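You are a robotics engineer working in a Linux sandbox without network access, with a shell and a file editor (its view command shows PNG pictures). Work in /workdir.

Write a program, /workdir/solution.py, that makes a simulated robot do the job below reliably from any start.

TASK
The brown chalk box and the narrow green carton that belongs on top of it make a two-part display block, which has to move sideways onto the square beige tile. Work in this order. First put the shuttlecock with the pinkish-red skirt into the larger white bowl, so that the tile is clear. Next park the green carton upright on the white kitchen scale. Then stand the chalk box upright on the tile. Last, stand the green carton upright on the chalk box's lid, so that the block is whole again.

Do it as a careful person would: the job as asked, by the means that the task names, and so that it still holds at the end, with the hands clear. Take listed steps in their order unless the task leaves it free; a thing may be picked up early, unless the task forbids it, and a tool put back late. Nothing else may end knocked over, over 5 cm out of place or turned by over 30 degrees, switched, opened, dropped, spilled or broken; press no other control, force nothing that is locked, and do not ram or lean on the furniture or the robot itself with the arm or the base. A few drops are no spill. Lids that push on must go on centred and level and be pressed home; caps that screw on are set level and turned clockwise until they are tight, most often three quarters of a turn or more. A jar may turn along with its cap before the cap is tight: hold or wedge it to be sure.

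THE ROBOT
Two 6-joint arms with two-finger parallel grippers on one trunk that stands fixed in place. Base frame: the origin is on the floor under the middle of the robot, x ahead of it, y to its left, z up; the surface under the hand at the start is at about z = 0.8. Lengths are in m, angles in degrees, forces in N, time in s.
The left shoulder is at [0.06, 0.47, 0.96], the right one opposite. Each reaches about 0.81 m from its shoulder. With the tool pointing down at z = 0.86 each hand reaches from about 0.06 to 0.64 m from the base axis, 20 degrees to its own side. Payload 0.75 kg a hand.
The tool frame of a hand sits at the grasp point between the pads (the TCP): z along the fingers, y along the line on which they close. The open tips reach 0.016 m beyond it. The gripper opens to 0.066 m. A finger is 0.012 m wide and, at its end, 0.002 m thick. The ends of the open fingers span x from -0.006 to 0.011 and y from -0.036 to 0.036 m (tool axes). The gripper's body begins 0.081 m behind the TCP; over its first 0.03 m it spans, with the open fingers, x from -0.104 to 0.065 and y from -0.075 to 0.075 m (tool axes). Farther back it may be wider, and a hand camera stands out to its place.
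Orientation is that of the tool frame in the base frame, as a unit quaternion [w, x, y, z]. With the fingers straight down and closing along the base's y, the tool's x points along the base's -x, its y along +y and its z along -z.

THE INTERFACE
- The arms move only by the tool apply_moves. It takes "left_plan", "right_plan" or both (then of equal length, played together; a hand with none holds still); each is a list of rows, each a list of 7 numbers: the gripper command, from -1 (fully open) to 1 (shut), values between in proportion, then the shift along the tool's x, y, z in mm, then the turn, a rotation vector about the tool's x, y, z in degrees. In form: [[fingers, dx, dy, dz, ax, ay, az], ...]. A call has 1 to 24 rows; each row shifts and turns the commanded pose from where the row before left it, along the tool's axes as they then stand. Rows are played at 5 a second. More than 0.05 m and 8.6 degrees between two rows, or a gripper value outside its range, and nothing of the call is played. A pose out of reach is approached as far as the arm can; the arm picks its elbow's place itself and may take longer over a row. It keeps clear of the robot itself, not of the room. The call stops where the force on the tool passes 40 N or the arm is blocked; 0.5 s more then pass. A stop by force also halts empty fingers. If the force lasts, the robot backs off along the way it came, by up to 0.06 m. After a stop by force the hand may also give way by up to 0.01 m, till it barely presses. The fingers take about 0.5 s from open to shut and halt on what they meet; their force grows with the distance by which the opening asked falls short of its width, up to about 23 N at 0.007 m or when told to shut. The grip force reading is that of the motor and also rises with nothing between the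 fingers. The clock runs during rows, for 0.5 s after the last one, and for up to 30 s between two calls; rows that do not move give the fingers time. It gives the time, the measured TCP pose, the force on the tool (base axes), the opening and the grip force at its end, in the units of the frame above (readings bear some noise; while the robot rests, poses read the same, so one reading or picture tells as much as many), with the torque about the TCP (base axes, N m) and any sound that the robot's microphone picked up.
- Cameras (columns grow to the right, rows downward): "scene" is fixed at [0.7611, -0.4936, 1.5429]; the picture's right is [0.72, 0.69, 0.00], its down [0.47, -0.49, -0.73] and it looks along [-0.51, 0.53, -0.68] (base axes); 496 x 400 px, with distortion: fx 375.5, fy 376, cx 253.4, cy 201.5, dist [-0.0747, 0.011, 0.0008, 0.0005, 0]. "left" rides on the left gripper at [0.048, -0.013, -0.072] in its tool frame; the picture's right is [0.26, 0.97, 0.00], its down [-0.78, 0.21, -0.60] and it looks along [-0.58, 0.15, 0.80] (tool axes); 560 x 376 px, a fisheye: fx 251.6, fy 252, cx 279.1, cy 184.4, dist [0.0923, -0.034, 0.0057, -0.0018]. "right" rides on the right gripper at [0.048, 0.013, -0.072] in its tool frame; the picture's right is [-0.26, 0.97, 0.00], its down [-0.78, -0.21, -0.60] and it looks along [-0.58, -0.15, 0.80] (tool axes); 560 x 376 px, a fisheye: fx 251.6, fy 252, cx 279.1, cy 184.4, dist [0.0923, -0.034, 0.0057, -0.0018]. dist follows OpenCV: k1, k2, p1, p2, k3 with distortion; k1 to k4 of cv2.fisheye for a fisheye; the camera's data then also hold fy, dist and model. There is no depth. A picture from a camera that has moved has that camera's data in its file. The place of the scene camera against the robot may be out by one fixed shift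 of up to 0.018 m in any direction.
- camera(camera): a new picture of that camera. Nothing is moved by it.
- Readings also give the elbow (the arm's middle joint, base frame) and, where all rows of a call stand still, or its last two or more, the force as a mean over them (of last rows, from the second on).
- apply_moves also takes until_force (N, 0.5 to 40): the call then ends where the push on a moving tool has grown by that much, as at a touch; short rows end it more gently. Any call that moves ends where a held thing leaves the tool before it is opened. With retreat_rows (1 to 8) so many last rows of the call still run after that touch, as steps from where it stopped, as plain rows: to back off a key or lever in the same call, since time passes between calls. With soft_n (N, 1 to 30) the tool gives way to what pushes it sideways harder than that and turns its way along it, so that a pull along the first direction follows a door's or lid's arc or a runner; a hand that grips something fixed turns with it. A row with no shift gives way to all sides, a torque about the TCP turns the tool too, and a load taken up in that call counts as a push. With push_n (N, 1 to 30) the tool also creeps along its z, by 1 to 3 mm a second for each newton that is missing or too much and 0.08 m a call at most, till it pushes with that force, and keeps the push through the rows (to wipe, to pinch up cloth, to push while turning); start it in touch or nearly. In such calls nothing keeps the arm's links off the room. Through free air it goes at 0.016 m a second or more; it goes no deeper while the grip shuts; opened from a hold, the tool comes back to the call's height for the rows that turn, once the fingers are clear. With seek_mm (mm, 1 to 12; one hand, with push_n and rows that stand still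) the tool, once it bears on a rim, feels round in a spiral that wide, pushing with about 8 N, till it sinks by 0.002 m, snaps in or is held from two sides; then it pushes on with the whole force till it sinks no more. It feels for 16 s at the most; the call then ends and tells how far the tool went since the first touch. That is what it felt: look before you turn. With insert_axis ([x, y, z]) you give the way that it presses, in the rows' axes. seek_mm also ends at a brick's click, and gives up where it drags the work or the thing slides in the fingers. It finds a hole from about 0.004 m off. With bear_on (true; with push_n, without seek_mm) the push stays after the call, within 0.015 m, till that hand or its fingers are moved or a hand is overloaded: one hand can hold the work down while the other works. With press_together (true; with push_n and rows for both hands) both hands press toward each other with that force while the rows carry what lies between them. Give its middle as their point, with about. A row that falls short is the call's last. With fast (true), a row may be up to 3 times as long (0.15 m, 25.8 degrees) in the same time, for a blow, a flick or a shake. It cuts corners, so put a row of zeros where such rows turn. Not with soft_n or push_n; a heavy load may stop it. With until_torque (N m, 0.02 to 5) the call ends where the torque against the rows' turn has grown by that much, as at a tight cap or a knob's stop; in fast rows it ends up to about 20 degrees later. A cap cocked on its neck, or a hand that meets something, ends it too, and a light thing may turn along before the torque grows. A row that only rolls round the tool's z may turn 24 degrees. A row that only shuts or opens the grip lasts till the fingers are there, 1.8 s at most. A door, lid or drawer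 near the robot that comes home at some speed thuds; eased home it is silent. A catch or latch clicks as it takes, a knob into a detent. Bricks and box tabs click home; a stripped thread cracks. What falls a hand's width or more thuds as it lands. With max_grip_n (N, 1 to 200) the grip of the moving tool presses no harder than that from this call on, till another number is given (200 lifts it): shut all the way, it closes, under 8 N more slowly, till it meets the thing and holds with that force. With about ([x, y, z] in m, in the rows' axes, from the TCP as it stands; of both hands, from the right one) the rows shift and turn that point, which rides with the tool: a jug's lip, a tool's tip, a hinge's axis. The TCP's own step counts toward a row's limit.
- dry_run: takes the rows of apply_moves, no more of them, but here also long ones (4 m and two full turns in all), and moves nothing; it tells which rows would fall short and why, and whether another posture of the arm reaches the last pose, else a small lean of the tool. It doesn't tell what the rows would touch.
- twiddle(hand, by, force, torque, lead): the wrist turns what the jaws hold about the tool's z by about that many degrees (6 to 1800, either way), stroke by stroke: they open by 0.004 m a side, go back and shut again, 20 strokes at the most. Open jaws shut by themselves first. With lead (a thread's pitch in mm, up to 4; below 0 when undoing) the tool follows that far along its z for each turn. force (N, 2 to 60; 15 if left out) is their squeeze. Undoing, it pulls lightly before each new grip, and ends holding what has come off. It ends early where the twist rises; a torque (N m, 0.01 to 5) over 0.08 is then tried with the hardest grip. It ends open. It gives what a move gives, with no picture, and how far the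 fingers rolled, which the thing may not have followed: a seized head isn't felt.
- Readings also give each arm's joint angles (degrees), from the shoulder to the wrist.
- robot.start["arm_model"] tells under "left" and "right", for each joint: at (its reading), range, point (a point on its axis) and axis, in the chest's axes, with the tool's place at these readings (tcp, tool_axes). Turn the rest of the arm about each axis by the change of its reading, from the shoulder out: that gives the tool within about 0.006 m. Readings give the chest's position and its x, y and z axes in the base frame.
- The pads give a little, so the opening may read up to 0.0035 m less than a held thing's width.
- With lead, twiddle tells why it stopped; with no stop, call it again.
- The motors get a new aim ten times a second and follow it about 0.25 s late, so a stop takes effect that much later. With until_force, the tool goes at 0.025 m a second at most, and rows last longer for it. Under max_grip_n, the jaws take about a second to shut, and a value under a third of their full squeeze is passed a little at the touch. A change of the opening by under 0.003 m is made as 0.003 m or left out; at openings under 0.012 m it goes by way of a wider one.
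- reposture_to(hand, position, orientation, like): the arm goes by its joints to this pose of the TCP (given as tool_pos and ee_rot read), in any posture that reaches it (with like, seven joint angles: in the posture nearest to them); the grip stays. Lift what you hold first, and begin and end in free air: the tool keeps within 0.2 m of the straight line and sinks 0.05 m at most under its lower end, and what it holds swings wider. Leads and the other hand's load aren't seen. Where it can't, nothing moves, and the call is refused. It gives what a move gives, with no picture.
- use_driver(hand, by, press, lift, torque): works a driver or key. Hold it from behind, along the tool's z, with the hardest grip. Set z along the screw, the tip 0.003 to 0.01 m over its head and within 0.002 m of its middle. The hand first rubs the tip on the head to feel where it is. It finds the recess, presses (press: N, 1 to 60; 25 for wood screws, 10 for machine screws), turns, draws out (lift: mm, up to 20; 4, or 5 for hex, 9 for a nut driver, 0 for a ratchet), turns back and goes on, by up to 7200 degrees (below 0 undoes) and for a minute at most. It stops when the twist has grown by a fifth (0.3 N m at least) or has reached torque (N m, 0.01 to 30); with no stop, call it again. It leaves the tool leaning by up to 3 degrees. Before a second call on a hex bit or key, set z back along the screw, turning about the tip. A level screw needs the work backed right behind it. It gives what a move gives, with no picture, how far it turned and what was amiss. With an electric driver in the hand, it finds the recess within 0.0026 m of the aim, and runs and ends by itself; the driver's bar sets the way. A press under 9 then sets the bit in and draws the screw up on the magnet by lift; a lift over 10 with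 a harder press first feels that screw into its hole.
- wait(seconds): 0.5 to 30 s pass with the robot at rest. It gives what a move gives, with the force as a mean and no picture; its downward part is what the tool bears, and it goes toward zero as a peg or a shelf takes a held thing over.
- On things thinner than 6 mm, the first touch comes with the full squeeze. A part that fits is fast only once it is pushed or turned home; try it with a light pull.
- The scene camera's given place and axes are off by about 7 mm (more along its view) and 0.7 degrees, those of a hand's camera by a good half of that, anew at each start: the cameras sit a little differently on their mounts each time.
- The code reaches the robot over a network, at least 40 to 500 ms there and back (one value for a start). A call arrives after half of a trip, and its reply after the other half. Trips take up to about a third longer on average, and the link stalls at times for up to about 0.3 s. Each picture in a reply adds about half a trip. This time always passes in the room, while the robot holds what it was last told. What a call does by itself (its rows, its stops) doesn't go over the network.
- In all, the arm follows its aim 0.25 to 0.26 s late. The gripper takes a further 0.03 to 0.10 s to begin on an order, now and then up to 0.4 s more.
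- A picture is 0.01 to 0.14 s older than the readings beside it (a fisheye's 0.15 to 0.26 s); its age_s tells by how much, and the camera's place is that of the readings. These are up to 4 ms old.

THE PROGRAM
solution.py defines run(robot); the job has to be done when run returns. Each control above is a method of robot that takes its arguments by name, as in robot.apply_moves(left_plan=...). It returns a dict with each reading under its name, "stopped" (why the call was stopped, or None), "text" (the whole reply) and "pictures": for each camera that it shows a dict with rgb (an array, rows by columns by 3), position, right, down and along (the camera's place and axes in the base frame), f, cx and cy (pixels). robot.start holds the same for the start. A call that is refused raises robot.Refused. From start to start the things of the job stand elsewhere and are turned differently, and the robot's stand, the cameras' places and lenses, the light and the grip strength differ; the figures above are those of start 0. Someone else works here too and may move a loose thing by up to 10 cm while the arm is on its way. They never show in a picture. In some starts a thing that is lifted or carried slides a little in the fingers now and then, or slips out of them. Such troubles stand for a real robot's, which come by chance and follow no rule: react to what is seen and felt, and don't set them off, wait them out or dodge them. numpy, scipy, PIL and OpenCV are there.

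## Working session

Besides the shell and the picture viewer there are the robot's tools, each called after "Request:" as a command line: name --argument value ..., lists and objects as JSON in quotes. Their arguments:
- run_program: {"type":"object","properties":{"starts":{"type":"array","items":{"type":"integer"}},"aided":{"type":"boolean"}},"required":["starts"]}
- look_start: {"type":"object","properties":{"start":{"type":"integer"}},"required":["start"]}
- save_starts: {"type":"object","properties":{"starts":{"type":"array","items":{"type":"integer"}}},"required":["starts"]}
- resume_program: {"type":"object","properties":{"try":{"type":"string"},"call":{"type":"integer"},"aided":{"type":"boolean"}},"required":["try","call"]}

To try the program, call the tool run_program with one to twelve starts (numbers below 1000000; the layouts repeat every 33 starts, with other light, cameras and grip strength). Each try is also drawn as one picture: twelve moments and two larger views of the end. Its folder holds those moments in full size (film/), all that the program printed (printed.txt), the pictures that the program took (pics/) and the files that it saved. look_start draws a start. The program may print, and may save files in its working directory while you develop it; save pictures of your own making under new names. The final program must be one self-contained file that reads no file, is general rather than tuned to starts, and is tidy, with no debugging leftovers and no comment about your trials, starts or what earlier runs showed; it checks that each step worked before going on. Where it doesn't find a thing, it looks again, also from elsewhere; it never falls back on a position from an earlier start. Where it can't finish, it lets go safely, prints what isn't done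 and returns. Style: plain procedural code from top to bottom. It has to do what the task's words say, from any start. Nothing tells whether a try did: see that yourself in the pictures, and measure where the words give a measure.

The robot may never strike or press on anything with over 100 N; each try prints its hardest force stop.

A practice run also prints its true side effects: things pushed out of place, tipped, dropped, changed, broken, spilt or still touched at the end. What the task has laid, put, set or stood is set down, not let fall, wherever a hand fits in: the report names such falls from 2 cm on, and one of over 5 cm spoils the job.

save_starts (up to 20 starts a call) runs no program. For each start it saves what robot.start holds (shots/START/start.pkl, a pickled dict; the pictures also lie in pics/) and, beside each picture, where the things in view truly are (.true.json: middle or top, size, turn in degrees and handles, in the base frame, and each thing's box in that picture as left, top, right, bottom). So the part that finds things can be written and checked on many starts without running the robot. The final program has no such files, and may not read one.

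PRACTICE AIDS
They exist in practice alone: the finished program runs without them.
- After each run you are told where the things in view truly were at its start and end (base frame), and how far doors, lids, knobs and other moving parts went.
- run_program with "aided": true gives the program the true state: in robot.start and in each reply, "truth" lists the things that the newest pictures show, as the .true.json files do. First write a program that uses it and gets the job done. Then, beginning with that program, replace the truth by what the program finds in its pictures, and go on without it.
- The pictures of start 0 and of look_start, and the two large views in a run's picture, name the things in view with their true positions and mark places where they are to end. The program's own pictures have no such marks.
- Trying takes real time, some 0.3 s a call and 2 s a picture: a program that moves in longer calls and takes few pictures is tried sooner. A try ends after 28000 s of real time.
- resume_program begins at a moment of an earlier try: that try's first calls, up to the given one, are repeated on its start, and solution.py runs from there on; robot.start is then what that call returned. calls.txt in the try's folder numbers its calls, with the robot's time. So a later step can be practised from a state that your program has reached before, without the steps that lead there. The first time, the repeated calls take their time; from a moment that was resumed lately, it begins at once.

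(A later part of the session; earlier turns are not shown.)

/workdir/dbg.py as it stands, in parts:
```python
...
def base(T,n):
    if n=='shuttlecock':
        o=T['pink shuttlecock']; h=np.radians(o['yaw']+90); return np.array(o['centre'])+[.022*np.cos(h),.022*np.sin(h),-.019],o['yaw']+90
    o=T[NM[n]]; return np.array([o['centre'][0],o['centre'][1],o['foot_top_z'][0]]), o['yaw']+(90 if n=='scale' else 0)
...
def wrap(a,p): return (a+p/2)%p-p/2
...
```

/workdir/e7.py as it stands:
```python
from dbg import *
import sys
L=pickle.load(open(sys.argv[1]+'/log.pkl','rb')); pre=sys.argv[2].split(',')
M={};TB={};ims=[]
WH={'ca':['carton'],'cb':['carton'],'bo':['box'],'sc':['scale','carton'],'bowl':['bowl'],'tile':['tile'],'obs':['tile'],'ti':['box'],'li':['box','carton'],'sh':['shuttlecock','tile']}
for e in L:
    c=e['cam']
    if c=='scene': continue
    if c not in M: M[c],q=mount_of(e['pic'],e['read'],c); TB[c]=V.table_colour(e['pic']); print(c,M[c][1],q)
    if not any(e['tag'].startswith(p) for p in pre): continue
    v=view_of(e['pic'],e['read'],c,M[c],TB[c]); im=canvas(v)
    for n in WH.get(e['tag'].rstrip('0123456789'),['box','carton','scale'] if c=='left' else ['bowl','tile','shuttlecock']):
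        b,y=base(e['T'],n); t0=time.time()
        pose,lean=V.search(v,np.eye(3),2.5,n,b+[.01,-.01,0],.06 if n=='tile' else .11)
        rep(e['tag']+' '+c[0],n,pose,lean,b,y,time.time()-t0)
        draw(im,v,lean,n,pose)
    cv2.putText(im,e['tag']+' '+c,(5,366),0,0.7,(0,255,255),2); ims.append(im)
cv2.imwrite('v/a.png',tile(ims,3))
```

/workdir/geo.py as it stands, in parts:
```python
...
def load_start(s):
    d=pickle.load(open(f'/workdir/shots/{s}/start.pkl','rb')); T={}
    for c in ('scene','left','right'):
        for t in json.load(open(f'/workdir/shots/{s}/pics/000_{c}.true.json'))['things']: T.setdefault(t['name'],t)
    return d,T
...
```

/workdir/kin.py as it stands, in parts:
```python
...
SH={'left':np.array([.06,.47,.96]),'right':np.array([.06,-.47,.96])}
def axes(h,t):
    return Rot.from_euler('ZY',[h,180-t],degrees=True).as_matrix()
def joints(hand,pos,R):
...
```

```bash
cd /workdir && ls runs runs/003_start0 && cut -c1-170 runs/003_start0/printed.txt | sed -n 60,175p
```

```text
runs:
002_start0
003_start0

runs/003_start0:
calls.txt
film
film.png
log.pkl
pics
printed.txt
solution.py
  mv l t 64.4 [ 0.  0. 45.] -> [0.3287 0.1191 1.0449] rot [1.3 0.8 0. ] F [-0.3, 0.8, -9.0] gap 0.0432 22.3 J [52.1, 0.9, 0.0, 95.1, 1.2, 60.6, -3.2] 
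LOOK ca6 ('left', 'scene') [('gel carton', [0.327, 0.116, 1.023], -147.0, 3)]
  mv l t 67.5 [  9.3 220.9  33.1] -> [0.3409 0.3403 1.0871] rot [-0.1  0.5  0.2] F [12.1, -4.9, 4.6] gap 0.0432 22.9 J [13.2, -21.2, 0.0, 109.8, 18.8, 74.9, -48.8] 
  mv l t 69.1 [-12.9  29.  -99.1] -> [0.3247 0.3687 0.9899] rot [-0.2  0.5 -0.2] F [10.2, -1.0, 1.9] gap 0.0432 22.3 J [7.0, -22.6, 0.0, 129.8, 23.3, 59.9, -62.8] 
LOOK sc1 ('left', 'right') [('gel carton', [0.324, 0.372, 0.964], -152.0, 3)]
  mv l t 71.2 [ 43.3 -68.7 -49.9] -> [0.3621 0.3018 0.9446] rot [-0.4  0.2 -0.1] F [-10.4, 5.3, -2.5] gap 0.0432 22.0 J [19.9, -9.0, 0.0, 126.9, 23.2, 45.0, -54.2] 
  mv l t 72.1 [ 5.9 -1.8 -4.6] -> [0.3689 0.2991 0.9387] rot [-0.1  0.3 -0. ] F [-11.3, 3.1, -0.7] gap 0.0432 21.5 J [20.0, -7.1, 0.0, 126.0, 23.3, 44.1, -54.5] 
LOOK sc2 ('left', 'scene') [('gel carton', [0.369, 0.301, 0.914], -152.0, 4)]
  mv l t 73.8 [ -0.  -0. -22.] -> [0.3744 0.2972 0.9201] rot [-0.5 -0.5 -0.2] F [0.8, -1.1, 6.7] gap 0.0432 21.6 J [19.9, -4.4, 0.0, 127.4, 25.8, 39.6, -57.9] 
  mv l t 74.8 [-0. -0. -4.] -> [0.3754 0.2969 0.9162] rot [-0.5 -0.5 -0.2] F [1.0, -0.4, 5.7] gap 0.0432 21.4 J [19.9, -3.7, 0.0, 127.5, 26.2, 38.9, -58.4] 
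  mv l t 75.6 [-0. -0. -4.] -> [0.3747 0.2971 0.9123] rot [-0.5 -0.5 -0.2] F [1.3, 0.0, 6.2] gap 0.0432 22.2 J [19.9, -3.4, 0.0, 128.1, 26.6, 38.1, -59.0] 
  mv l t 76.5 [-0. -0. -4.] -> [0.3754 0.2968 0.9118] rot [-0.9 -0.9  0. ] F [0.3, -0.4, 13.6] gap 0.0432 22.2 J [19.8, -3.4, 0.0, 128.3, 27.4, 37.6, -59.6] 
  mv l t 77.4 [-0. -0. -4.] -> [0.3772 0.2961 0.9111] rot [-1.2 -1.3  0.2] F [-1.6, 1.2, 17.4] gap 0.0432 22.1 J [19.8, -3.2, 0.0, 128.5, 28.0, 36.8, -60.3] 
LOOK sc3 ('left', 'scene') [('gel carton', [0.377, 0.297, 0.887], -153.0, 3)]
  mv l t 79.8 [0. 0. 0.] -> [0.376  0.2977 0.9041] rot [-0.5 -0.4  0.1] F [0.1, -0.4, 6.3] gap 0.066 0.0 J [19.8, -2.3, 0.0, 128.7, 27.7, 36.6, -60.2] 
LOOK sc4 ('left', 'scene') [('gel carton', [0.38, 0.299, 0.886], -153.0, 0)]
  mv l t 81.9 [-14.8  25.6  63.4] -> [0.3576 0.3236 0.9536] rot [-0.   1.3 -0. ] F [0.7, -1.3, -9.4] gap 0.066 0.2 J [15.8, -11.3, 0.0, 127.1, 23.3, 49.4, -57.1] 
LOOK sc5 ('left',) []
  mv l t 83.7 [-35.   60.6  30. ] -> [0.3283 0.3837 0.9898] rot [-0.3  0.4  0. ] F [13.0, -2.2, 1.9] gap 0.066 0.0 J [3.1, -22.3, 0.0, 129.7, 24.2, 60.9, -66.5] 
LOOK sc6 ('left', 'scene') []
  mv l t 86.2 [-78.3 -83.7 110.2] -> [0.2466 0.3042 1.0988] rot [-0.3 -0.2  0.1] F [-2.7, 4.2, -9.0] gap 0.066 0.1 J [42.2, -33.6, 0.0, 115.3, -0.7, 78.1, 2.3] 
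  mv l t 89.5 [   4.8 -238.3 -112.3] -> [0.2519 0.066  0.9896] rot [ 0.1 -0.3 -0.1] F [-3.9, 17.6, -4.0] gap 0.066 0.0 J [73.8, 22.2, 0.0, 75.6, -21.0, 89.6, 110.2] 
  mv l t 90.4 [0. 0. 0.] -> [0.2521 0.0652 0.9893] rot [ 0.1 -0.3 -0. ] F [-3.5, 17.5, -4.7] gap 0.066 0.1 J [73.8, 22.4, 0.0, 75.4, -21.0, 89.7, 110.3] 
LOOK bo1 ('left',) []
  mv l t 91.9 [ 48.4  35.2 -27.8] -> [0.2974 0.0963 0.95  ] rot [1.5 0.7 0.3] F [7.5, -19.7, -0.7] gap 0.066 0.1 J [67.1, 22.3, 0.0, 83.1, -21.6, 81.8, 106.5] 
  mv l t 92.8 [ 3.1  4.1 11.5] -> [0.3007 0.1014 0.9577] rot [1.7 0.9 0.1] F [-0.1, -0.4, -7.6] gap 0.066 0.0 J [66.4, 21.4, 0.0, 83.0, -21.6, 82.7, 105.2] 
  mv l t 93.8 [-0.2 -1.   3.8] -> [0.3011 0.1014 0.9617] rot [1.9 0.8 0. ] F [-0.1, 0.4, -9.0] gap 0.066 0.0 J [66.4, 21.3, 0.0, 82.5, -21.6, 83.3, 104.9] 
LOOK bo2 ('left',) []
  mv l t 95.1 [ 15.9  10.5 -21.1] -> [0.3175 0.111  0.9477] rot [1.2 0.6 0.3] F [6.0, -16.0, -0.5] gap 0.066 0.1 J [64.0, 21.2, 0.0, 85.3, -22.0, 79.3, 104.2] 
  mv l t 96.0 [-0.5  0.9 -7.1] -> [0.3174 0.1117 0.9432] rot [1.  0.5 0.1] F [7.2, -13.5, 2.1] gap 0.066 0.0 J [63.9, 21.2, 0.0, 86.2, -22.1, 78.2, 104.4] 
  mv l t 96.9 [-0.4  0.2 -2.6] -> [0.3176 0.1113 0.9421] rot [0.8 0.4 0. ] F [5.6, -12.9, 4.0] gap 0.066 0.0 J [63.9, 21.2, 0.0, 86.5, -22.1, 77.7, 104.6] 
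  mv l t 97.8 [-0.6  0.6 -1.5] -> [0.3168 0.1126 0.9392] rot [0.9 0.5 0.1] F [6.5, -13.8, 1.8] gap 0.066 0.2 J [63.9, 21.2, 0.0, 87.1, -22.2, 77.3, 104.8] 
LOOK bo3 ('left',) []
  mv l t 99.9 [ 16.5  10.7 -47.7] -> [0.3187 0.114  0.9368] rot [-1.7 -0.7 -1.2] F [-5.9, 12.3, -2.9] gap 0.066 0.2 J [63.6, 19.3, 0.0, 90.4, -22.7, 72.8, 104.9] stopped 
  mv l t 101.2 [ 14.6   9.3 -45.3] -> [0.3202 0.1127 0.9372] rot [-2.8 -1.6 -2.6] F [-4.9, 11.0, -3.2] gap 0.066 0.1 J [63.7, 18.5, 0.0, 91.7, -23.3, 70.7, 104.5] stopped
  mv l t 102.4 [ 13.1  10.6 -45.7] -> [0.321  0.1127 0.9381] rot [-3.8 -2.5 -3.7] F [-4.7, 12.3, -3.8] gap 0.066 0.0 J [63.7, 17.5, 0.0, 93.1, -23.9, 68.6, 104.5] stopped
  mv l t 103.6 [ 12.3  10.6 -46.6] -> [0.3235 0.1097 0.9394] rot [-5.8 -3.8 -5.2] F [0.2, -1.2, 1.3] gap 0.066 0.2 J [63.6, 16.4, 0.0, 94.6, -24.7, 65.6, 104.5] stopped i
LOOK bo4 ('left', 'scene') [('chalk box', [0.334, 0.119, 0.858], -145.0, 0)]
  mv l t 106.2 [0. 0. 0.] -> [0.323  0.1097 0.9393] rot [-5.9 -3.6 -5.1] F [-3.4, 8.9, -2.3] gap 0.0 18.3 J [63.6, 16.5, 0.0, 94.5, -24.5, 65.7, 104.4] 
LOOK bo5 ('left',) []
  mv l t 107.7 [ 0.  0. 45.] -> [0.3212 0.1155 0.9708] rot [-4.1 -3.  -5. ] F [1.5, 0.0, -8.7] gap 0.0 18.0 J [63.6, 14.5, 0.0, 91.0, -23.7, 72.3, 101.4] 
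LOOK bo6 ('left', 'scene') []
  mv l t 109.1 [ 0.  0. 20.] -> [0.3202 0.1167 0.9905] rot [-4.2 -3.  -5.1] F [0.3, 0.1, -8.2] gap 0.0 17.8 J [63.6, 13.3, 0.0, 89.0, -23.3, 75.3, 100.0] 
  mv l t 113.2 [ -16.8 -108.2   21.3] -> [0.2905 0.0151 1.0354] rot [-5.8 -3.8 -5. ] F [-8.4, 13.5, -4.6] gap 0.0 18.3 J [62.6, 10.9, 0.0, 85.4, 1.7, 54.8, -5.4] 
  mv l t 114.3 [ 12.9  -6.6 -23.6] -> [0.303  0.0048 1.0147] rot [-5.8 -3.5 -5. ] F [-8.7, 14.7, -3.2] gap 0.0 18.1 J [61.7, 14.5, 0.0, 84.3, 2.5, 52.6, -6.8] 
LOOK ti1 ('left', 'right') []
  mv l t 116.6 [ 48.9 -88.3 -32.9] -> [ 0.3495 -0.0916  0.995 ] rot [-5.9 -3.7 -5. ] F [-11.7, 25.1, -7.1] gap 0.0 17.7 J [62.2, 39.2, 0.0, 48.0, 1.7, 64.0, -5.5] 
  mv l t 117.5 [  2.4   8.1 -13.2] -> [ 0.3511 -0.0875  0.9714] rot [-5.  -3.4 -5.1] F [8.7, -16.3, 5.1] gap 0.0 18.1 J [61.9, 39.1, 0.0, 52.3, 1.8, 60.7, -6.0] 
  mv l t 118.4 [ 0.8  4.  10.4] -> [ 0.3528 -0.084   0.9685] rot [-4.4 -3.1 -5. ] F [11.9, -25.2, 0.9] gap 0.0 18.2 J [61.6, 39.1, 0.0, 52.7, 2.0, 61.0, -6.3] 
  mv l t 119.3 [-0.9  0.5 13.3] -> [ 0.3508 -0.0807  0.9752] rot [-3.7 -2.6 -5. ] F [0.6, -0.1, -8.7] gap 0.0 18.1 J [61.6, 38.7, 0.0, 51.8, 2.0, 63.2, -6.3] 
LOOK ti2 ('left', 'right', 'scene') []
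  mv l t 121.2 [ -0.  -0. -22.] -> [ 0.3529 -0.0827  0.968 ] rot [-4.5 -3.3 -4.9] F [10.6, -19.9, 4.1] gap 0.0 18.1 J [61.5, 38.6, 0.0, 53.7, 2.0, 60.3, -6.5] 
  mv l t 122.1 [-0. -0. -4.] -> [ 0.353  -0.0827  0.9637] rot [-4.6 -3.2 -4.9] F [9.8, -19.3, 4.3] gap 0.0 18.5 J [61.5, 38.6, 0.0, 54.5, 2.0, 59.4, -6.5] 
  mv l t 123.0 [-0. -0. -4.] -> [ 0.3535 -0.0833  0.9638] rot [-4.9 -3.5 -4.9] F [8.9, -15.8, 5.9] gap 0.0 18.2 J [61.5, 38.6, 0.0, 54.7, 2.1, 58.9, -6.5] 
  mv l t 123.8 [-0. -0. -4.] -> [ 0.3538 -0.0836  0.9619] rot [-5.1 -3.5 -5. ] F [4.2, -8.5, 3.4] gap 0.0 17.6 J [61.5, 38.6, 0.0, 55.1, 2.1, 58.4, -6.5] 
  mv l t 124.7 [-0. -0. -4.] -> [ 0.3539 -0.0839  0.9583] rot [-5.2 -3.6 -5. ] F [7.0, -13.2, 4.8] gap 0.0 18.4 J [61.5, 38.6, 0.0, 55.8, 2.1, 57.5, -6.6] 
LOOK ti3 ('left', 'right', 'scene') []
  mv l t 127.7 [0. 0. 0.] -> [ 0.3538 -0.0838  0.9581] rot [-5.2 -3.6 -5. ] F [-0.9, 2.7, -1.5] gap 0.0658 0.0 J [61.5, 38.6, 0.0, 55.9, 2.1, 57.5, -6.6] 
LOOK ti4 ('left', 'right', 'scene') []
  mv l t 130.1 [-12.2  23.2  64.9] -> [ 0.3413 -0.0562  1.0081] rot [-4.3 -3.  -5. ] F [11.0, -21.9, 3.1] gap 0.0658 0.1 J [61.3, 31.1, 0.0, 59.0, 2.1, 62.8, -6.6] 
LOOK ti5 ('left',) []
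  mv l t 131.8 [-32.6  61.9  30. ] -> [0.3109 0.0113 1.032 ] rot [-4.3 -2.9 -5. ] F [10.3, -17.6, 4.6] gap 0.0658 0.0 J [60.5, 14.6, 0.0, 80.3, 2.7, 58.1, -7.8] 
LOOK ti6 ('left', 'right', 'scene') []
  mv l t 135.5 [-60.9 238.7  68. ] -> [0.2693 0.2599 1.0854] rot [-6.  -3.6 -5.1] F [7.8, -7.4, 5.1] gap 0.0658 0.1 J [35.1, -33.6, 0.0, 123.2, 17.7, 57.5, -30.1] 
  mv l t 136.6 [-19.3  -9.9  14.6] -> [0.2485 0.2572 1.0945] rot [-5.8 -2.9 -4.9] F [2.7, -0.9, -8.3] gap 0.0658 0.0 J [39.9, -36.2, 0.0, 122.7, 14.2, 59.7, -23.4] 
  mv l t 138.6 [ 86.1 130.9 -70.5] -> [0.3456 0.3714 1.0228] rot [-6.1 -3.7 -5.2] F [-8.5, -3.1, -3.9] gap 0.0658 0.0 J [-9.0, -20.6, 0.0, 130.7, 50.9, 66.6, -97.5] 
  mv l t 139.5 [-11.   16.7   1.2] -> [0.3424 0.3893 1.0221] rot [-6.7 -3.6 -5. ] F [9.6, 0.6, 2.2] gap 0.0658 0.1 J [-13.7, -20.3, 0.0, 130.9, 50.9, 69.9, -100.7] 
  mv l t 140.4 [0. 0. 0.] -> [0.3419 0.3898 1.0218] rot [-6.7 -3.6 -4.9] F [8.8, 1.1, 1.2] gap 0.0658 0.1 J [-13.9, -20.3, 0.0, 130.9, 50.8, 70.1, -100.7] 
LOOK cb1 ('left',) []
  mv l t 142.0 [ 19.9 -55.2 -22.8] -> [0.3552 0.3326 1.0107] rot [-6.3 -4.1 -5.4] F [-2.5, 1.2, 4.4] gap 0.0658 0.0 J [0.4, -18.3, 0.0, 131.4, 53.1, 57.8, -94.6] 
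  mv l t 142.9 [  6.6   2.  -11.7] -> [0.3623 0.3316 1.001 ] rot [-6.4 -4.2 -5.3] F [-0.3, 0.6, 6.7] gap 0.0658 0.1 J [0.6, -16.0, 0.0, 131.5, 54.4, 56.3, -96.7] 
  mv l t 143.8 [-0.5  3.  -2. ] -> [0.3622 0.3335 0.9979] rot [-6.4 -4.2 -5.3] F [0.9, -0.4, 6.2] gap 0.0658 0.0 J [0.2, -15.8, 0.0, 131.9, 54.8, 56.1, -97.8] 
LOOK cb2 ('left',) []
  mv l t 145.1 [ -2.    4.4 -31.8] -> [0.3628 0.3332 0.9661] rot [-6.3 -4.3 -5.5] F [2.3, 0.5, 6.6] gap 0.0658 0.0 J [0.2, -12.1, 0.0, 135.5, 59.1, 52.3, -105.3] 
  mv l t 146.1 [-2.6  4.7 -0. ] -> [0.3611 0.3385 0.9624] rot [-6.3 -4.  -5.1] F [3.7, -3.0, 3.4] gap 0.0658 0.1 J [-0.9, -12.1, 0.0, 136.2, 59.3, 52.5, -106.3] 
  mv l t 147.0 [-0.9 -0.6  3.7] -> [0.3595 0.3387 0.9616] rot [-6.5 -3.4 -5.1] F [4.1, -1.1, -4.0] gap 0.0658 0.1 J [-1.0, -12.1, 0.0, 136.2, 59.0, 53.0, -105.7] 
  mv l t 147.8 [ 0.7 -0.8  4.5] -> [0.3572 0.3388 0.9612] rot [-6.5 -2.4 -5.1] F [0.4, -2.5, -9.7] gap 0.0658 0.1 J [-1.1, -12.1, 0.0, 136.2, 58.3, 53.6, -104.6] 
LOOK cb3 ('left',) []
  mv l t 150.2 [ 22.8 -39.8 -47.2] -> [0.3772 0.2927 0.9283] rot [-6.4 -3.4 -5.2] F [-11.1, 3.6, 1.5] gap 0.0658 0.1 J [9.0, -3.6, 0.0, 135.2, 68.0, 42.6, -110.1] 
  mv l t 151.1 [  2.8   6.3 -14.3] -> [0.3822 0.2937 0.916 ] rot [-6.5 -3.6 -5.6] F [-8.2, 2.0, 3.4] gap 0.0658 0.1 J [8.6, -0.8, 0.0, 135.2, 70.6, 42.1, -114.3] 
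  mv l t 151.9 [-2.2  5.3 -2. ] -> [0.3856 0.2998 0.9152] rot [-6.2 -4.4 -5.3] F [2.2, -1.1, 5.6] gap 0.0658 0.1 J [7.4, -0.6, 0.0, 135.2, 71.0, 42.1, -115.9] 
  mv l t 152.8 [-5.6 -0.8 -1.2] -> [0.3798 0.3004 0.9103] rot [-6.4 -3.7 -5.3] F [5.7, 0.1, 2.3] gap 0.0658 0.1 J [7.4, -0.6, 0.0, 136.4, 71.7, 42.2, -116.8] 
LOOK cb4 ('left', 'scene') []
  mv l t 155.2 [0. 0. 0.] -> [0.3795 0.3003 0.9102] rot [-6.6 -3.9 -5.2] F [3.4, -2.5, 2.8] gap 0.0446 23.0 J [7.3, -0.6, 0.0, 136.6, 72.3, 42.2, -117.3] 
LOOK cb5 ('left',) [('gel carton', [0.377, 0.298, 0.886], -156.0, 0)]
  mv l t 156.7 [ 0.  0. 45.] -> [0.3715 0.305  0.943 ] rot [-6.4 -2.1 -5.1] F [0.1, -2.1, -11.3] gap 0.0438 21.6 J [6.5, -6.7, 0.0, 134.7, 62.8, 46.4, -104.8] 
LOOK cb6 ('left', 'scene') [('gel carton', [0.37, 0.304, 0.92], -158.0, 1)]
  mv l t 158.8 [  0.   0. 100.] -> [0.3704 0.3156 1.04  ] rot [-6.7 -2.2 -5. ] F [1.9, -1.5, -10.2] gap 0.0438 20.8 J [4.1, -16.6, 0.0, 123.6, 49.5, 60.0, -84.5] 
  mv l t 160.4 [-106.4  -63.9   10.7] -> [0.2602 0.2666 1.0591] rot [-6.4 -3.2 -5.3] F [9.9, -2.0, 3.8] gap 0.0438 21.1 J [25.4, -38.1, 0.0, 135.3, 38.9, 51.3, -58.6] 
LOOK li1 ('left', 'right') [('gel carton', [0.261, 0.263, 1.039], -157.0, 3)]
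  mv l t 163.0 [  73.8 -147.6  -18.4] -> [0.3146 0.1144 1.0621] rot [-5.9 -3.4 -5.4] F [-6.7, 10.1, -3.8] gap 0.0438 20.9 J [48.2, -10.4, 0.0, 113.3, 24.5, 34.3, -34.6] 
  mv l t 164.1 [ 19.4   4.6 -21.4] -> [0.3349 0.1136 1.0444] rot [-6.  -3.6 -5.6] F [-7.6, 7.0, -1.8] gap 0.0438 21.0 J [45.6, -6.8, 0.0, 113.1, 29.8, 32.6, -42.0] 
  mv l t 164.9 [-0.9  5.4 -3.7] -> [0.3363 0.1147 1.042 ] rot [-5.9 -3.6 -5.4] F [3.6, -3.8, 4.7] gap 0.0438 21.3 J [45.3, -6.7, 0.0, 113.5, 30.5, 32.2, -42.7] 
  mv l t 165.8 [-2.3  4.3 -1.3] -> [0.3359 0.1181 1.0362] rot [-5.6 -3.4 -5.4] F [4.9, -5.6, 3.6] gap 0.0438 21.0 J [44.9, -6.7, 0.0, 114.4, 31.0, 31.9, -43.6] 
LOOK li2 ('left', 'right', 'scene') [('gel carton', [0.336, 0.112, 1.018], -157.0, 3)]
  mv l t 168.0 [ -0.  -0. -22.] -> [0.3383 0.117  1.0221] rot [-6.2 -4.1 -5.4] F [1.0, -0.4, 6.3] gap 0.0436 21.5 J [44.8, -5.6, 0.0, 116.5, 35.1, 28.5, -48.4] 
  mv l t 168.9 [-0. -0. -4.] -> [0.339  0.1162 1.0178] rot [-6.3 -4.  -5.4] F [0.6, -0.3, 5.9] gap 0.0436 21.2 J [44.7, -5.2, 0.0, 116.9, 36.0, 27.8, -49.4] 
  mv l t 169.8 [-0. -0. -4.] -> [0.3395 0.1169 1.0145] rot [-6.3 -4.  -5.4] F [0.8, -0.6, 5.8] gap 0.0436 20.4 J [44.6, -4.9, 0.0, 117.3, 37.0, 27.4, -50.6] 
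  mv l t 170.6 [-0. -0. -4.] -> [0.3405 0.1164 1.0099] rot [-6.3 -3.9 -5.3] F [1.7, 0.1, 6.2] gap 0.0436 21.3 J [44.6, -4.5, 0.0, 117.7, 37.7, 26.7, -51.2] 
  mv l t 171.5 [-0. -0. -4.] -> [0.3402 0.1164 1.0067] rot [-6.2 -4.  -5.3] F [1.7, -0.1, 6.7] gap 0.0436 21.3 J [44.7, -4.2, 0.0, 118.1, 38.5, 26.1, -52.1] 
LOOK li3 ('left', 'right', 'scene') [('gel carton', [0.34, 0.11, 0.989], -157.0, 4)]
  mv l t 174.2 [0. 0. 0.] -> [0.3405 0.1162 1.0062] rot [-6.3 -4.2 -4.9] F [2.5, -0.5, 5.0] gap 0.0656 0.1 J [44.8, -4.2, 0.0, 118.2, 38.4, 25.6, -51.9] 
LOOK li4 ('left', 'right', 'scene') [('gel carton', [0.344, 0.108, 0.986], -157.0, 0)]
  mv l t 176.8 [-21.   39.8  53.6] -> [0.3216 0.1595 1.0422] rot [-5.7 -3.2 -4.9] F [9.4, -10.3, 0.2] gap 0.0656 0.1 J [41.0, -14.4, 0.0, 121.0, 33.5, 34.5, -47.7] 
LOOK li5 ('left',) []
  mv l t 178.6 [-32.6  61.9  30. ] -> [0.2931 0.2285 1.0654] rot [-5.9 -3.5 -4.9] F [9.2, -7.4, 2.6] gap 0.0656 0.0 J [31.6, -28.4, 0.0, 128.0, 36.0, 45.3, -53.5] 
LOOK li6 ('left', 'right', 'scene') []
```

View /workdir/start0/pics/000_scene.png

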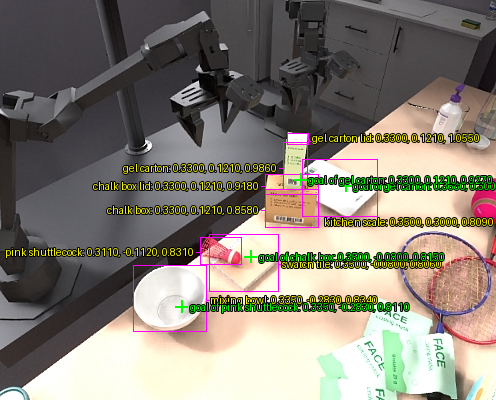

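```bash
cd /workdir && cat > k2.py <<'EOF'
from dbg import *
from kin import axes, joints, SH
np.set_printoptions(precision=3,suppress=True,linewidth=200)
d,T=load_start(0)
m=d['arm_model']['left']
print({k:(v if k!='joints' else [(j['at'],j['range']) for j in v]) for k,v in m.items()} if isinstance(m,dict) else m)
print(sorted(T))
print(T['chalk box']); print(T['gel carton'])
def az(p): return np.degrees(np.arctan2(p[1]-.47,p[0]-.06))
def mint(p,h):
    for t in range(0,70,2):
        if joints('left',p,axes(h,t))[0]<.585: return t
for s in range(20):
    d,T=load_start(s)
    if 'chalk box' not in T or 'swatch tile' not in T: print(s,'missing'); continue
    b,y=base(T,'box'); t,ty=base(T,'tile')
    a=az(b); hb=a+wrap(y-a,180); hc=a+wrap(y-a,90)
    print(s,b[:2],'yaw',y,'az %.0f'%a,'off %.0f'%(hb-a),'tile',t[:2],ty,'min tilt box',mint(b+[0,0,.118+.05],hb),'carton',mint(b+[0,0,.255+.03],hc),'tile',mint(t+[0,0,.012+.093+.04],az(t)),'lid',mint(t+[0,0,.13+.096+.035],az(t)))
EOF
python3 k2.py
```

```text
{'at': [49.91, 6.17, 0.0, 71.46, -0.09, 102.85, 49.88], 'range': [[-175.0, 175.0], [-104.0, 70.0], [0.0, 0.0], [2.0, 178.0], [-175.0, 175.0], [-105.0, 126.0], [-175.0, 175.0]], 'point': [[0.06, 0.47, -0.048], [0.06, 0.47, 0.0], [0.06, 0.47, 0.0], [0.1189, 0.4, 0.2919], [0.2447, 0.2506, 0.3347], [0.3076, 0.1759, 0.3561], [0.3072, 0.1766, 0.2514]], 'axis': [[0.0, 0.0, -1.0], [0.765, 0.644, 0.0], [0.0, 0.0, 0.0], [0.765, 0.644, 0.0], [-0.6291, 0.7472, -0.2142], [0.7648, 0.6443, 0.0016], [0.0042, -0.0074, 1.0]], 'slides': [False, False, False, False, False, False, False], 'tcp': [0.3069, 0.1773, 0.1564], 'tool_axes': [[-1.0, -0.0006, 0.0034], [-0.0006, 1.0, 0.0074], [-0.0034, 0.0074, -1.0]]}
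['chalk box', 'chalk box lid', 'gel carton', 'gel carton lid', 'kitchen scale', 'kitchen scale pan', 'kitchen scale tare button', 'mixing bowl', 'pink shuttlecock', 'swatch tile']
{'name': 'chalk box', 'centre': [0.33, 0.121, 0.858], 'size': [0.13, 0.06, 0.117], 'yaw': -145.0, 'tilt': 0, 'foot_top_z': [0.8, 0.917], 'box': [265, 189, 318, 227]}
{'name': 'gel carton', 'centre': [0.33, 0.121, 0.986], 'size': [0.046, 0.04, 0.136], 'yaw': -145.0, 'tilt': 0, 'foot_top_z': [0.918, 1.054], 'box': [283, 142, 307, 189]}
0 [0.33  0.121] yaw -145.0 az -52 off 87 tile [ 0.35 -0.08] -90.0 min tilt box 0 carton 0 tile 20 lid 32
1 [0.424 0.099] yaw -10.0 az -46 off 36 tile [ 0.35 -0.08] -90.0 min tilt box 0 carton 12 tile 20 lid 32
2 [0.473 0.232] yaw -20.0 az -30 off 10 tile [0.35 0.02] -90.0 min tilt box 0 carton 0 tile 0 lid 10
3 [0.327 0.165] yaw -12.0 az -49 off 37 tile [ 0.35 -0.03] -90.0 min tilt box 0 carton 0 tile 8 lid 22
4 [0.361 0.113] yaw -168.0 az -50 off 62 tile [ 0.35 -0.03] -90.0 min tilt box 0 carton 0 tile 8 lid 22
5 [0.381 0.195] yaw 42.0 az -41 off 83 tile [0.4  0.02] -90.0 min tilt box 0 carton 0 tile 4 lid 18
6 [0.453 0.16 ] yaw -94.0 az -38 off -56 tile [0.35 0.02] -90.0 min tilt box 0 carton 6 tile 0 lid 10
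7 [0.406 0.117] yaw 151.0 az -46 off 17 tile [ 0.35 -0.03] -90.0 min tilt box 0 carton 4 tile 8 lid 22
8 [0.472 0.223] yaw 117.0 az -31 off -32 tile [0.35 0.02] -90.0 min tilt box 0 carton 0 tile 0 lid 10
9 [0.367 0.096] yaw 112.0 az -51 off -17 tile [ 0.35 -0.08] -90.0 min tilt box 0 carton 0 tile 20 lid 32
10 [0.445 0.126] yaw -85.0 az -42 off -43 tile [ 0.35 -0.03] -90.0 min tilt box 0 carton 12 tile 8 lid 22
11 [0.482 0.19 ] yaw -155.0 az -34 off 59 tile [ 0.35 -0.03] -90.0 min tilt box 0 carton 8 tile 8 lid 22
12 [0.497 0.162] yaw -120.0 az -35 off -85 tile [ 0.4  -0.03] -90.0 min tilt box 0 carton 14 tile 14 lid 28
13 [0.394 0.158] yaw 92.0 az -43 off -45 tile [ 0.35 -0.03] -90.0 min tilt box 0 carton 0 tile 8 lid 22
14 [0.368 0.235] yaw 41.0 az -37 off 78 tile [0.35 0.02] -90.0 min tilt box 0 carton 0 tile 0 lid 10
15 [0.374 0.059] yaw 152.0 az -53 off 25 tile [ 0.35 -0.08] -90.0 min tilt box 0 carton 10 tile 20 lid 32
16 [0.316 0.103] yaw -8.0 az -55 off 47 tile [ 0.3  -0.03] -90.0 min tilt box 0 carton 0 tile 0 lid 16
17 [0.323 0.094] yaw -180.0 az -55 off 55 tile [ 0.3  -0.03] -90.0 min tilt box 0 carton 0 tile 0 lid 16
18 [0.36  0.143] yaw -137.0 az -47 off -90 tile [ 0.3  -0.03] -90.0 min tilt box 0 carton 0 tile 0 lid 16
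19 [0.386 0.136] yaw -35.0 az -46 off 11 tile [ 0.3  -0.03] -90.0 min tilt box 0 carton 0 tile 0 lid 16
```

```bash
cd /workdir && python3 e7.py runs/003_start0 survey,ca,sc,bo1,bo2,bo3,cb 2>&1 | cut -c1-150; head -40 runs/003_start0/calls.txt | cut -c1-200
```

```text
left [ 0.1 -0.  -0.1] 1.0
survey l    box err [ 6.8 18.4 -8.1] yaw 3.3 lean [ 0.2 -1.7] e 0.67 f 0.26 sh 1.00 sc 0.80 t 0.3
survey l carton err [-11.2  24.4 -11.6] yaw 2.1 lean [2.1 2.9] e 0.67 f 0.15 sh 0.94 sc 0.73 t 0.2
survey l  scale err [16.7 15.2  1.5] yaw 3.5 lean [-0.6 -4.4] e 1.00 f 0.75 sh 1.00 sc 1.38 t 0.4
right [ 0.   0.  -0.1] 1.0
survey r   bowl err [-5.5 -7.8 -2.1] yaw -0.2 lean [0.8 1.5] e 1.00 f 0.76 sh 1.00 sc 1.38 t 0.2
survey r   tile err [ 2.7 -8.6 -0.8] yaw 0.1 lean [0.7 0.2] e 0.31 f 0.03 sh 1.00 sc 0.32 t 0.2
survey r shuttl err [ 5.2 -6.  -2.1] yaw 13.0 lean [0.4 0.2] e 0.83 f 0.88 sh 1.00 sc 1.27 t 0.4
ca1 l carton err [-1.2 14.8 -8.9] yaw 3.3 lean [4.1 0.2] e 0.64 f 0.56 sh 1.00 sc 0.92 t 0.3
ca2 l carton err [ 2.2  7.2 -3.6] yaw 3.2 lean [ 1.  -2.6] e 0.88 f 0.60 sh 1.00 sc 1.18 t 0.2
ca3 l carton err [ 2.7  6.8 -3.8] yaw 3.9 lean [ 0.9 -2.5] e 0.85 f 0.79 sh 1.00 sc 1.25 t 0.2
ca4 l carton err [ 5.7  5.7 -2.3] yaw -23.4 lean [ 0.8 -2.6] e 0.67 f 0.89 sh 0.91 sc 1.08 t 0.2
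ca5 l carton err [ 5.8  4.4 -2. ] yaw 16.6 lean [-1.1 -0.7] e 0.78 f 0.69 sh 0.84 sc 1.07 t 0.2
ca6 l carton err [ 5.3  3.4 -1.9] yaw 15.1 lean [-1.6 -1. ] e 0.76 f 0.70 sh 0.84 sc 1.05 t 0.2
sc1 l  scale err [ 1.4 -7.7 -2.9] yaw 3.4 lean [ 0.4 -2.4] e 0.60 f 0.21 sh 0.81 sc 0.67 t 0.5
sc1 l carton err [  9.1 -31.6   2. ] yaw -87.6 lean [ 0.7 -0.4] e 0.53 f 0.78 sh 0.95 sc 0.91 t 0.3
sc1 r  scale err [-29.1 -76.   -1.2] yaw 15.0 lean [-2.6  1.6] e 0.55 f 0.00 sh 1.00 sc 0.55 t 0.5
sc1 r carton err [ -2.  -17.6  -0.5] yaw -2.1 lean [ 0.8 -0.1] e 0.79 f 0.58 sh 1.00 sc 1.08 t 0.2
sc2 l  scale err [-2.9 -4.3 -2.5] yaw 4.1 lean [ 0.4 -2.3] e 0.67 f 0.35 sh 0.44 sc 0.66 t 0.5
sc2 l carton err [ 3.3 -2.   0.8] yaw 14.6 lean [-0.3 -0.1] e 0.82 f 0.65 sh 0.84 sc 1.08 t 0.3
sc3 l  scale err [-2.4 -5.6 -2.3] yaw 4.6 lean [ 0.3 -2.3] e 0.68 f 0.42 sh 0.43 sc 0.69 t 0.5
sc3 l carton err [ 4.7 -1.5  0.8] yaw 14.8 lean [ 0.3 -0.3] e 0.78 f 0.61 sh 0.85 sc 1.03 t 0.2
sc4 l  scale err [-1.5 -3.5 -2.2] yaw 4.1 lean [ 0.7 -2.8] e 0.69 f 0.46 sh 0.47 sc 0.73 t 0.4
sc4 l carton err [5.1 0.8 0.4] yaw 11.2 lean [ 4.3 -1.8] e 0.67 f 0.64 sh 0.87 sc 0.95 t 0.2
sc5 l  scale err [-3.  -6.1 -0.9] yaw 4.4 lean [-0.  -2.1] e 0.78 f 0.55 sh 0.57 sc 0.89 t 0.4
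sc5 l carton err [ 9.8 -4.8 -1.3] yaw -4.0 lean [ 1.2 -3.3] e 0.63 f 0.77 sh 1.00 sc 1.02 t 0.2
sc6 l  scale err [  2.4 -10.6  -0.3] yaw 3.4 lean [ 0.1 -2.3] e 0.82 f 0.38 sh 0.86 sc 0.97 t 0.4
sc6 l carton err [ 6.5  0.3 -5. ] yaw 2.7 lean [ 3.2 -1.9] e 0.84 f 0.56 sh 1.00 sc 1.12 t 0.2
bo1 l    box err [-0.9 14.7 -2.3] yaw 4.5 lean [-0.  -0.8] e 0.95 f 0.96 sh 1.00 sc 1.43 t 0.3
bo2 l    box err [ 0.7 11.3 -1.8] yaw 4.7 lean [ 0.4 -0.7] e 0.91 f 0.95 sh 0.95 sc 1.36 t 0.3
bo3 l    box err [ 1.3 10.5 -1.4] yaw 4.7 lean [ 0.9 -0.6] e 0.88 f 0.96 sh 0.90 sc 1.32 t 0.3
cb1 l carton err [ 7.2 -2.2 -0.5] yaw 2.5 lean [ 3.9 -2.2] e 0.95 f 0.73 sh 0.92 sc 1.28 t 0.2
cb2 l carton err [ 14.7 -16.8  -3.3] yaw -46.2 lean [ 2.6 -3.2] e 0.64 f 0.90 sh 0.82 sc 1.02 t 0.2
cb3 l carton err [ 6.6 -4.2  3.2] yaw -0.4 lean [ 2.5 -3.2] e 0.93 f 0.62 sh 0.96 sc 1.22 t 0.2
cb4 l carton err [ 14.8 -63.2   0.7] yaw 78.1 lean [ 0.3 -3.4] e 0.67 f 0.37 sh 1.00 sc 0.86 t 0.2
cb5 l carton err [ 18.7 -81.7   0.1] yaw 79.7 lean [ 1.  -3.4] e 0.62 f 0.78 sh 0.91 sc 0.98 t 0.2
cb6 l carton err [1.7 0.1 0.9] yaw -86.7 lean [ 2.2 -2.6] e 0.88 f 0.15 sh 0.88 sc 0.92 t 0.2
1 2.0 s apply_moves
2 3.8 s apply_moves
3 4.7 s apply_moves
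4 4.9 s camera
5 5.1 s camera
6 5.4 s camera
7 8.1 s apply_moves
8 9.0 s apply_moves
9 9.2 s camera
10 10.7 s apply_moves
11 11.6 s apply_moves
12 12.5 s apply_moves
13 13.4 s apply_moves
14 13.5 s camera
15 15.3 s apply_moves
16 16.2 s apply_moves
17 17.0 s apply_moves
18 17.9 s apply_moves
19 18.1 s camera
20 18.3 s camera
21 20.3 s apply_moves
22 20.5 s camera
23 22.2 s apply_moves
24 22.4 s camera
25 23.9 s apply_moves
26 24.8 s apply_moves
27 25.0 s camera
28 26.8 s apply_moves
29 26.9 s camera
30 28.9 s apply_moves
31 29.8 s apply_moves
32 29.9 s camera
33 30.2 s camera
34 33.0 s apply_moves
35 33.1 s camera
36 35.0 s apply_moves
37 36.1 s apply_moves
38 36.3 s camera
39 38.7 s apply_moves
40 39.6 s apply_moves
```

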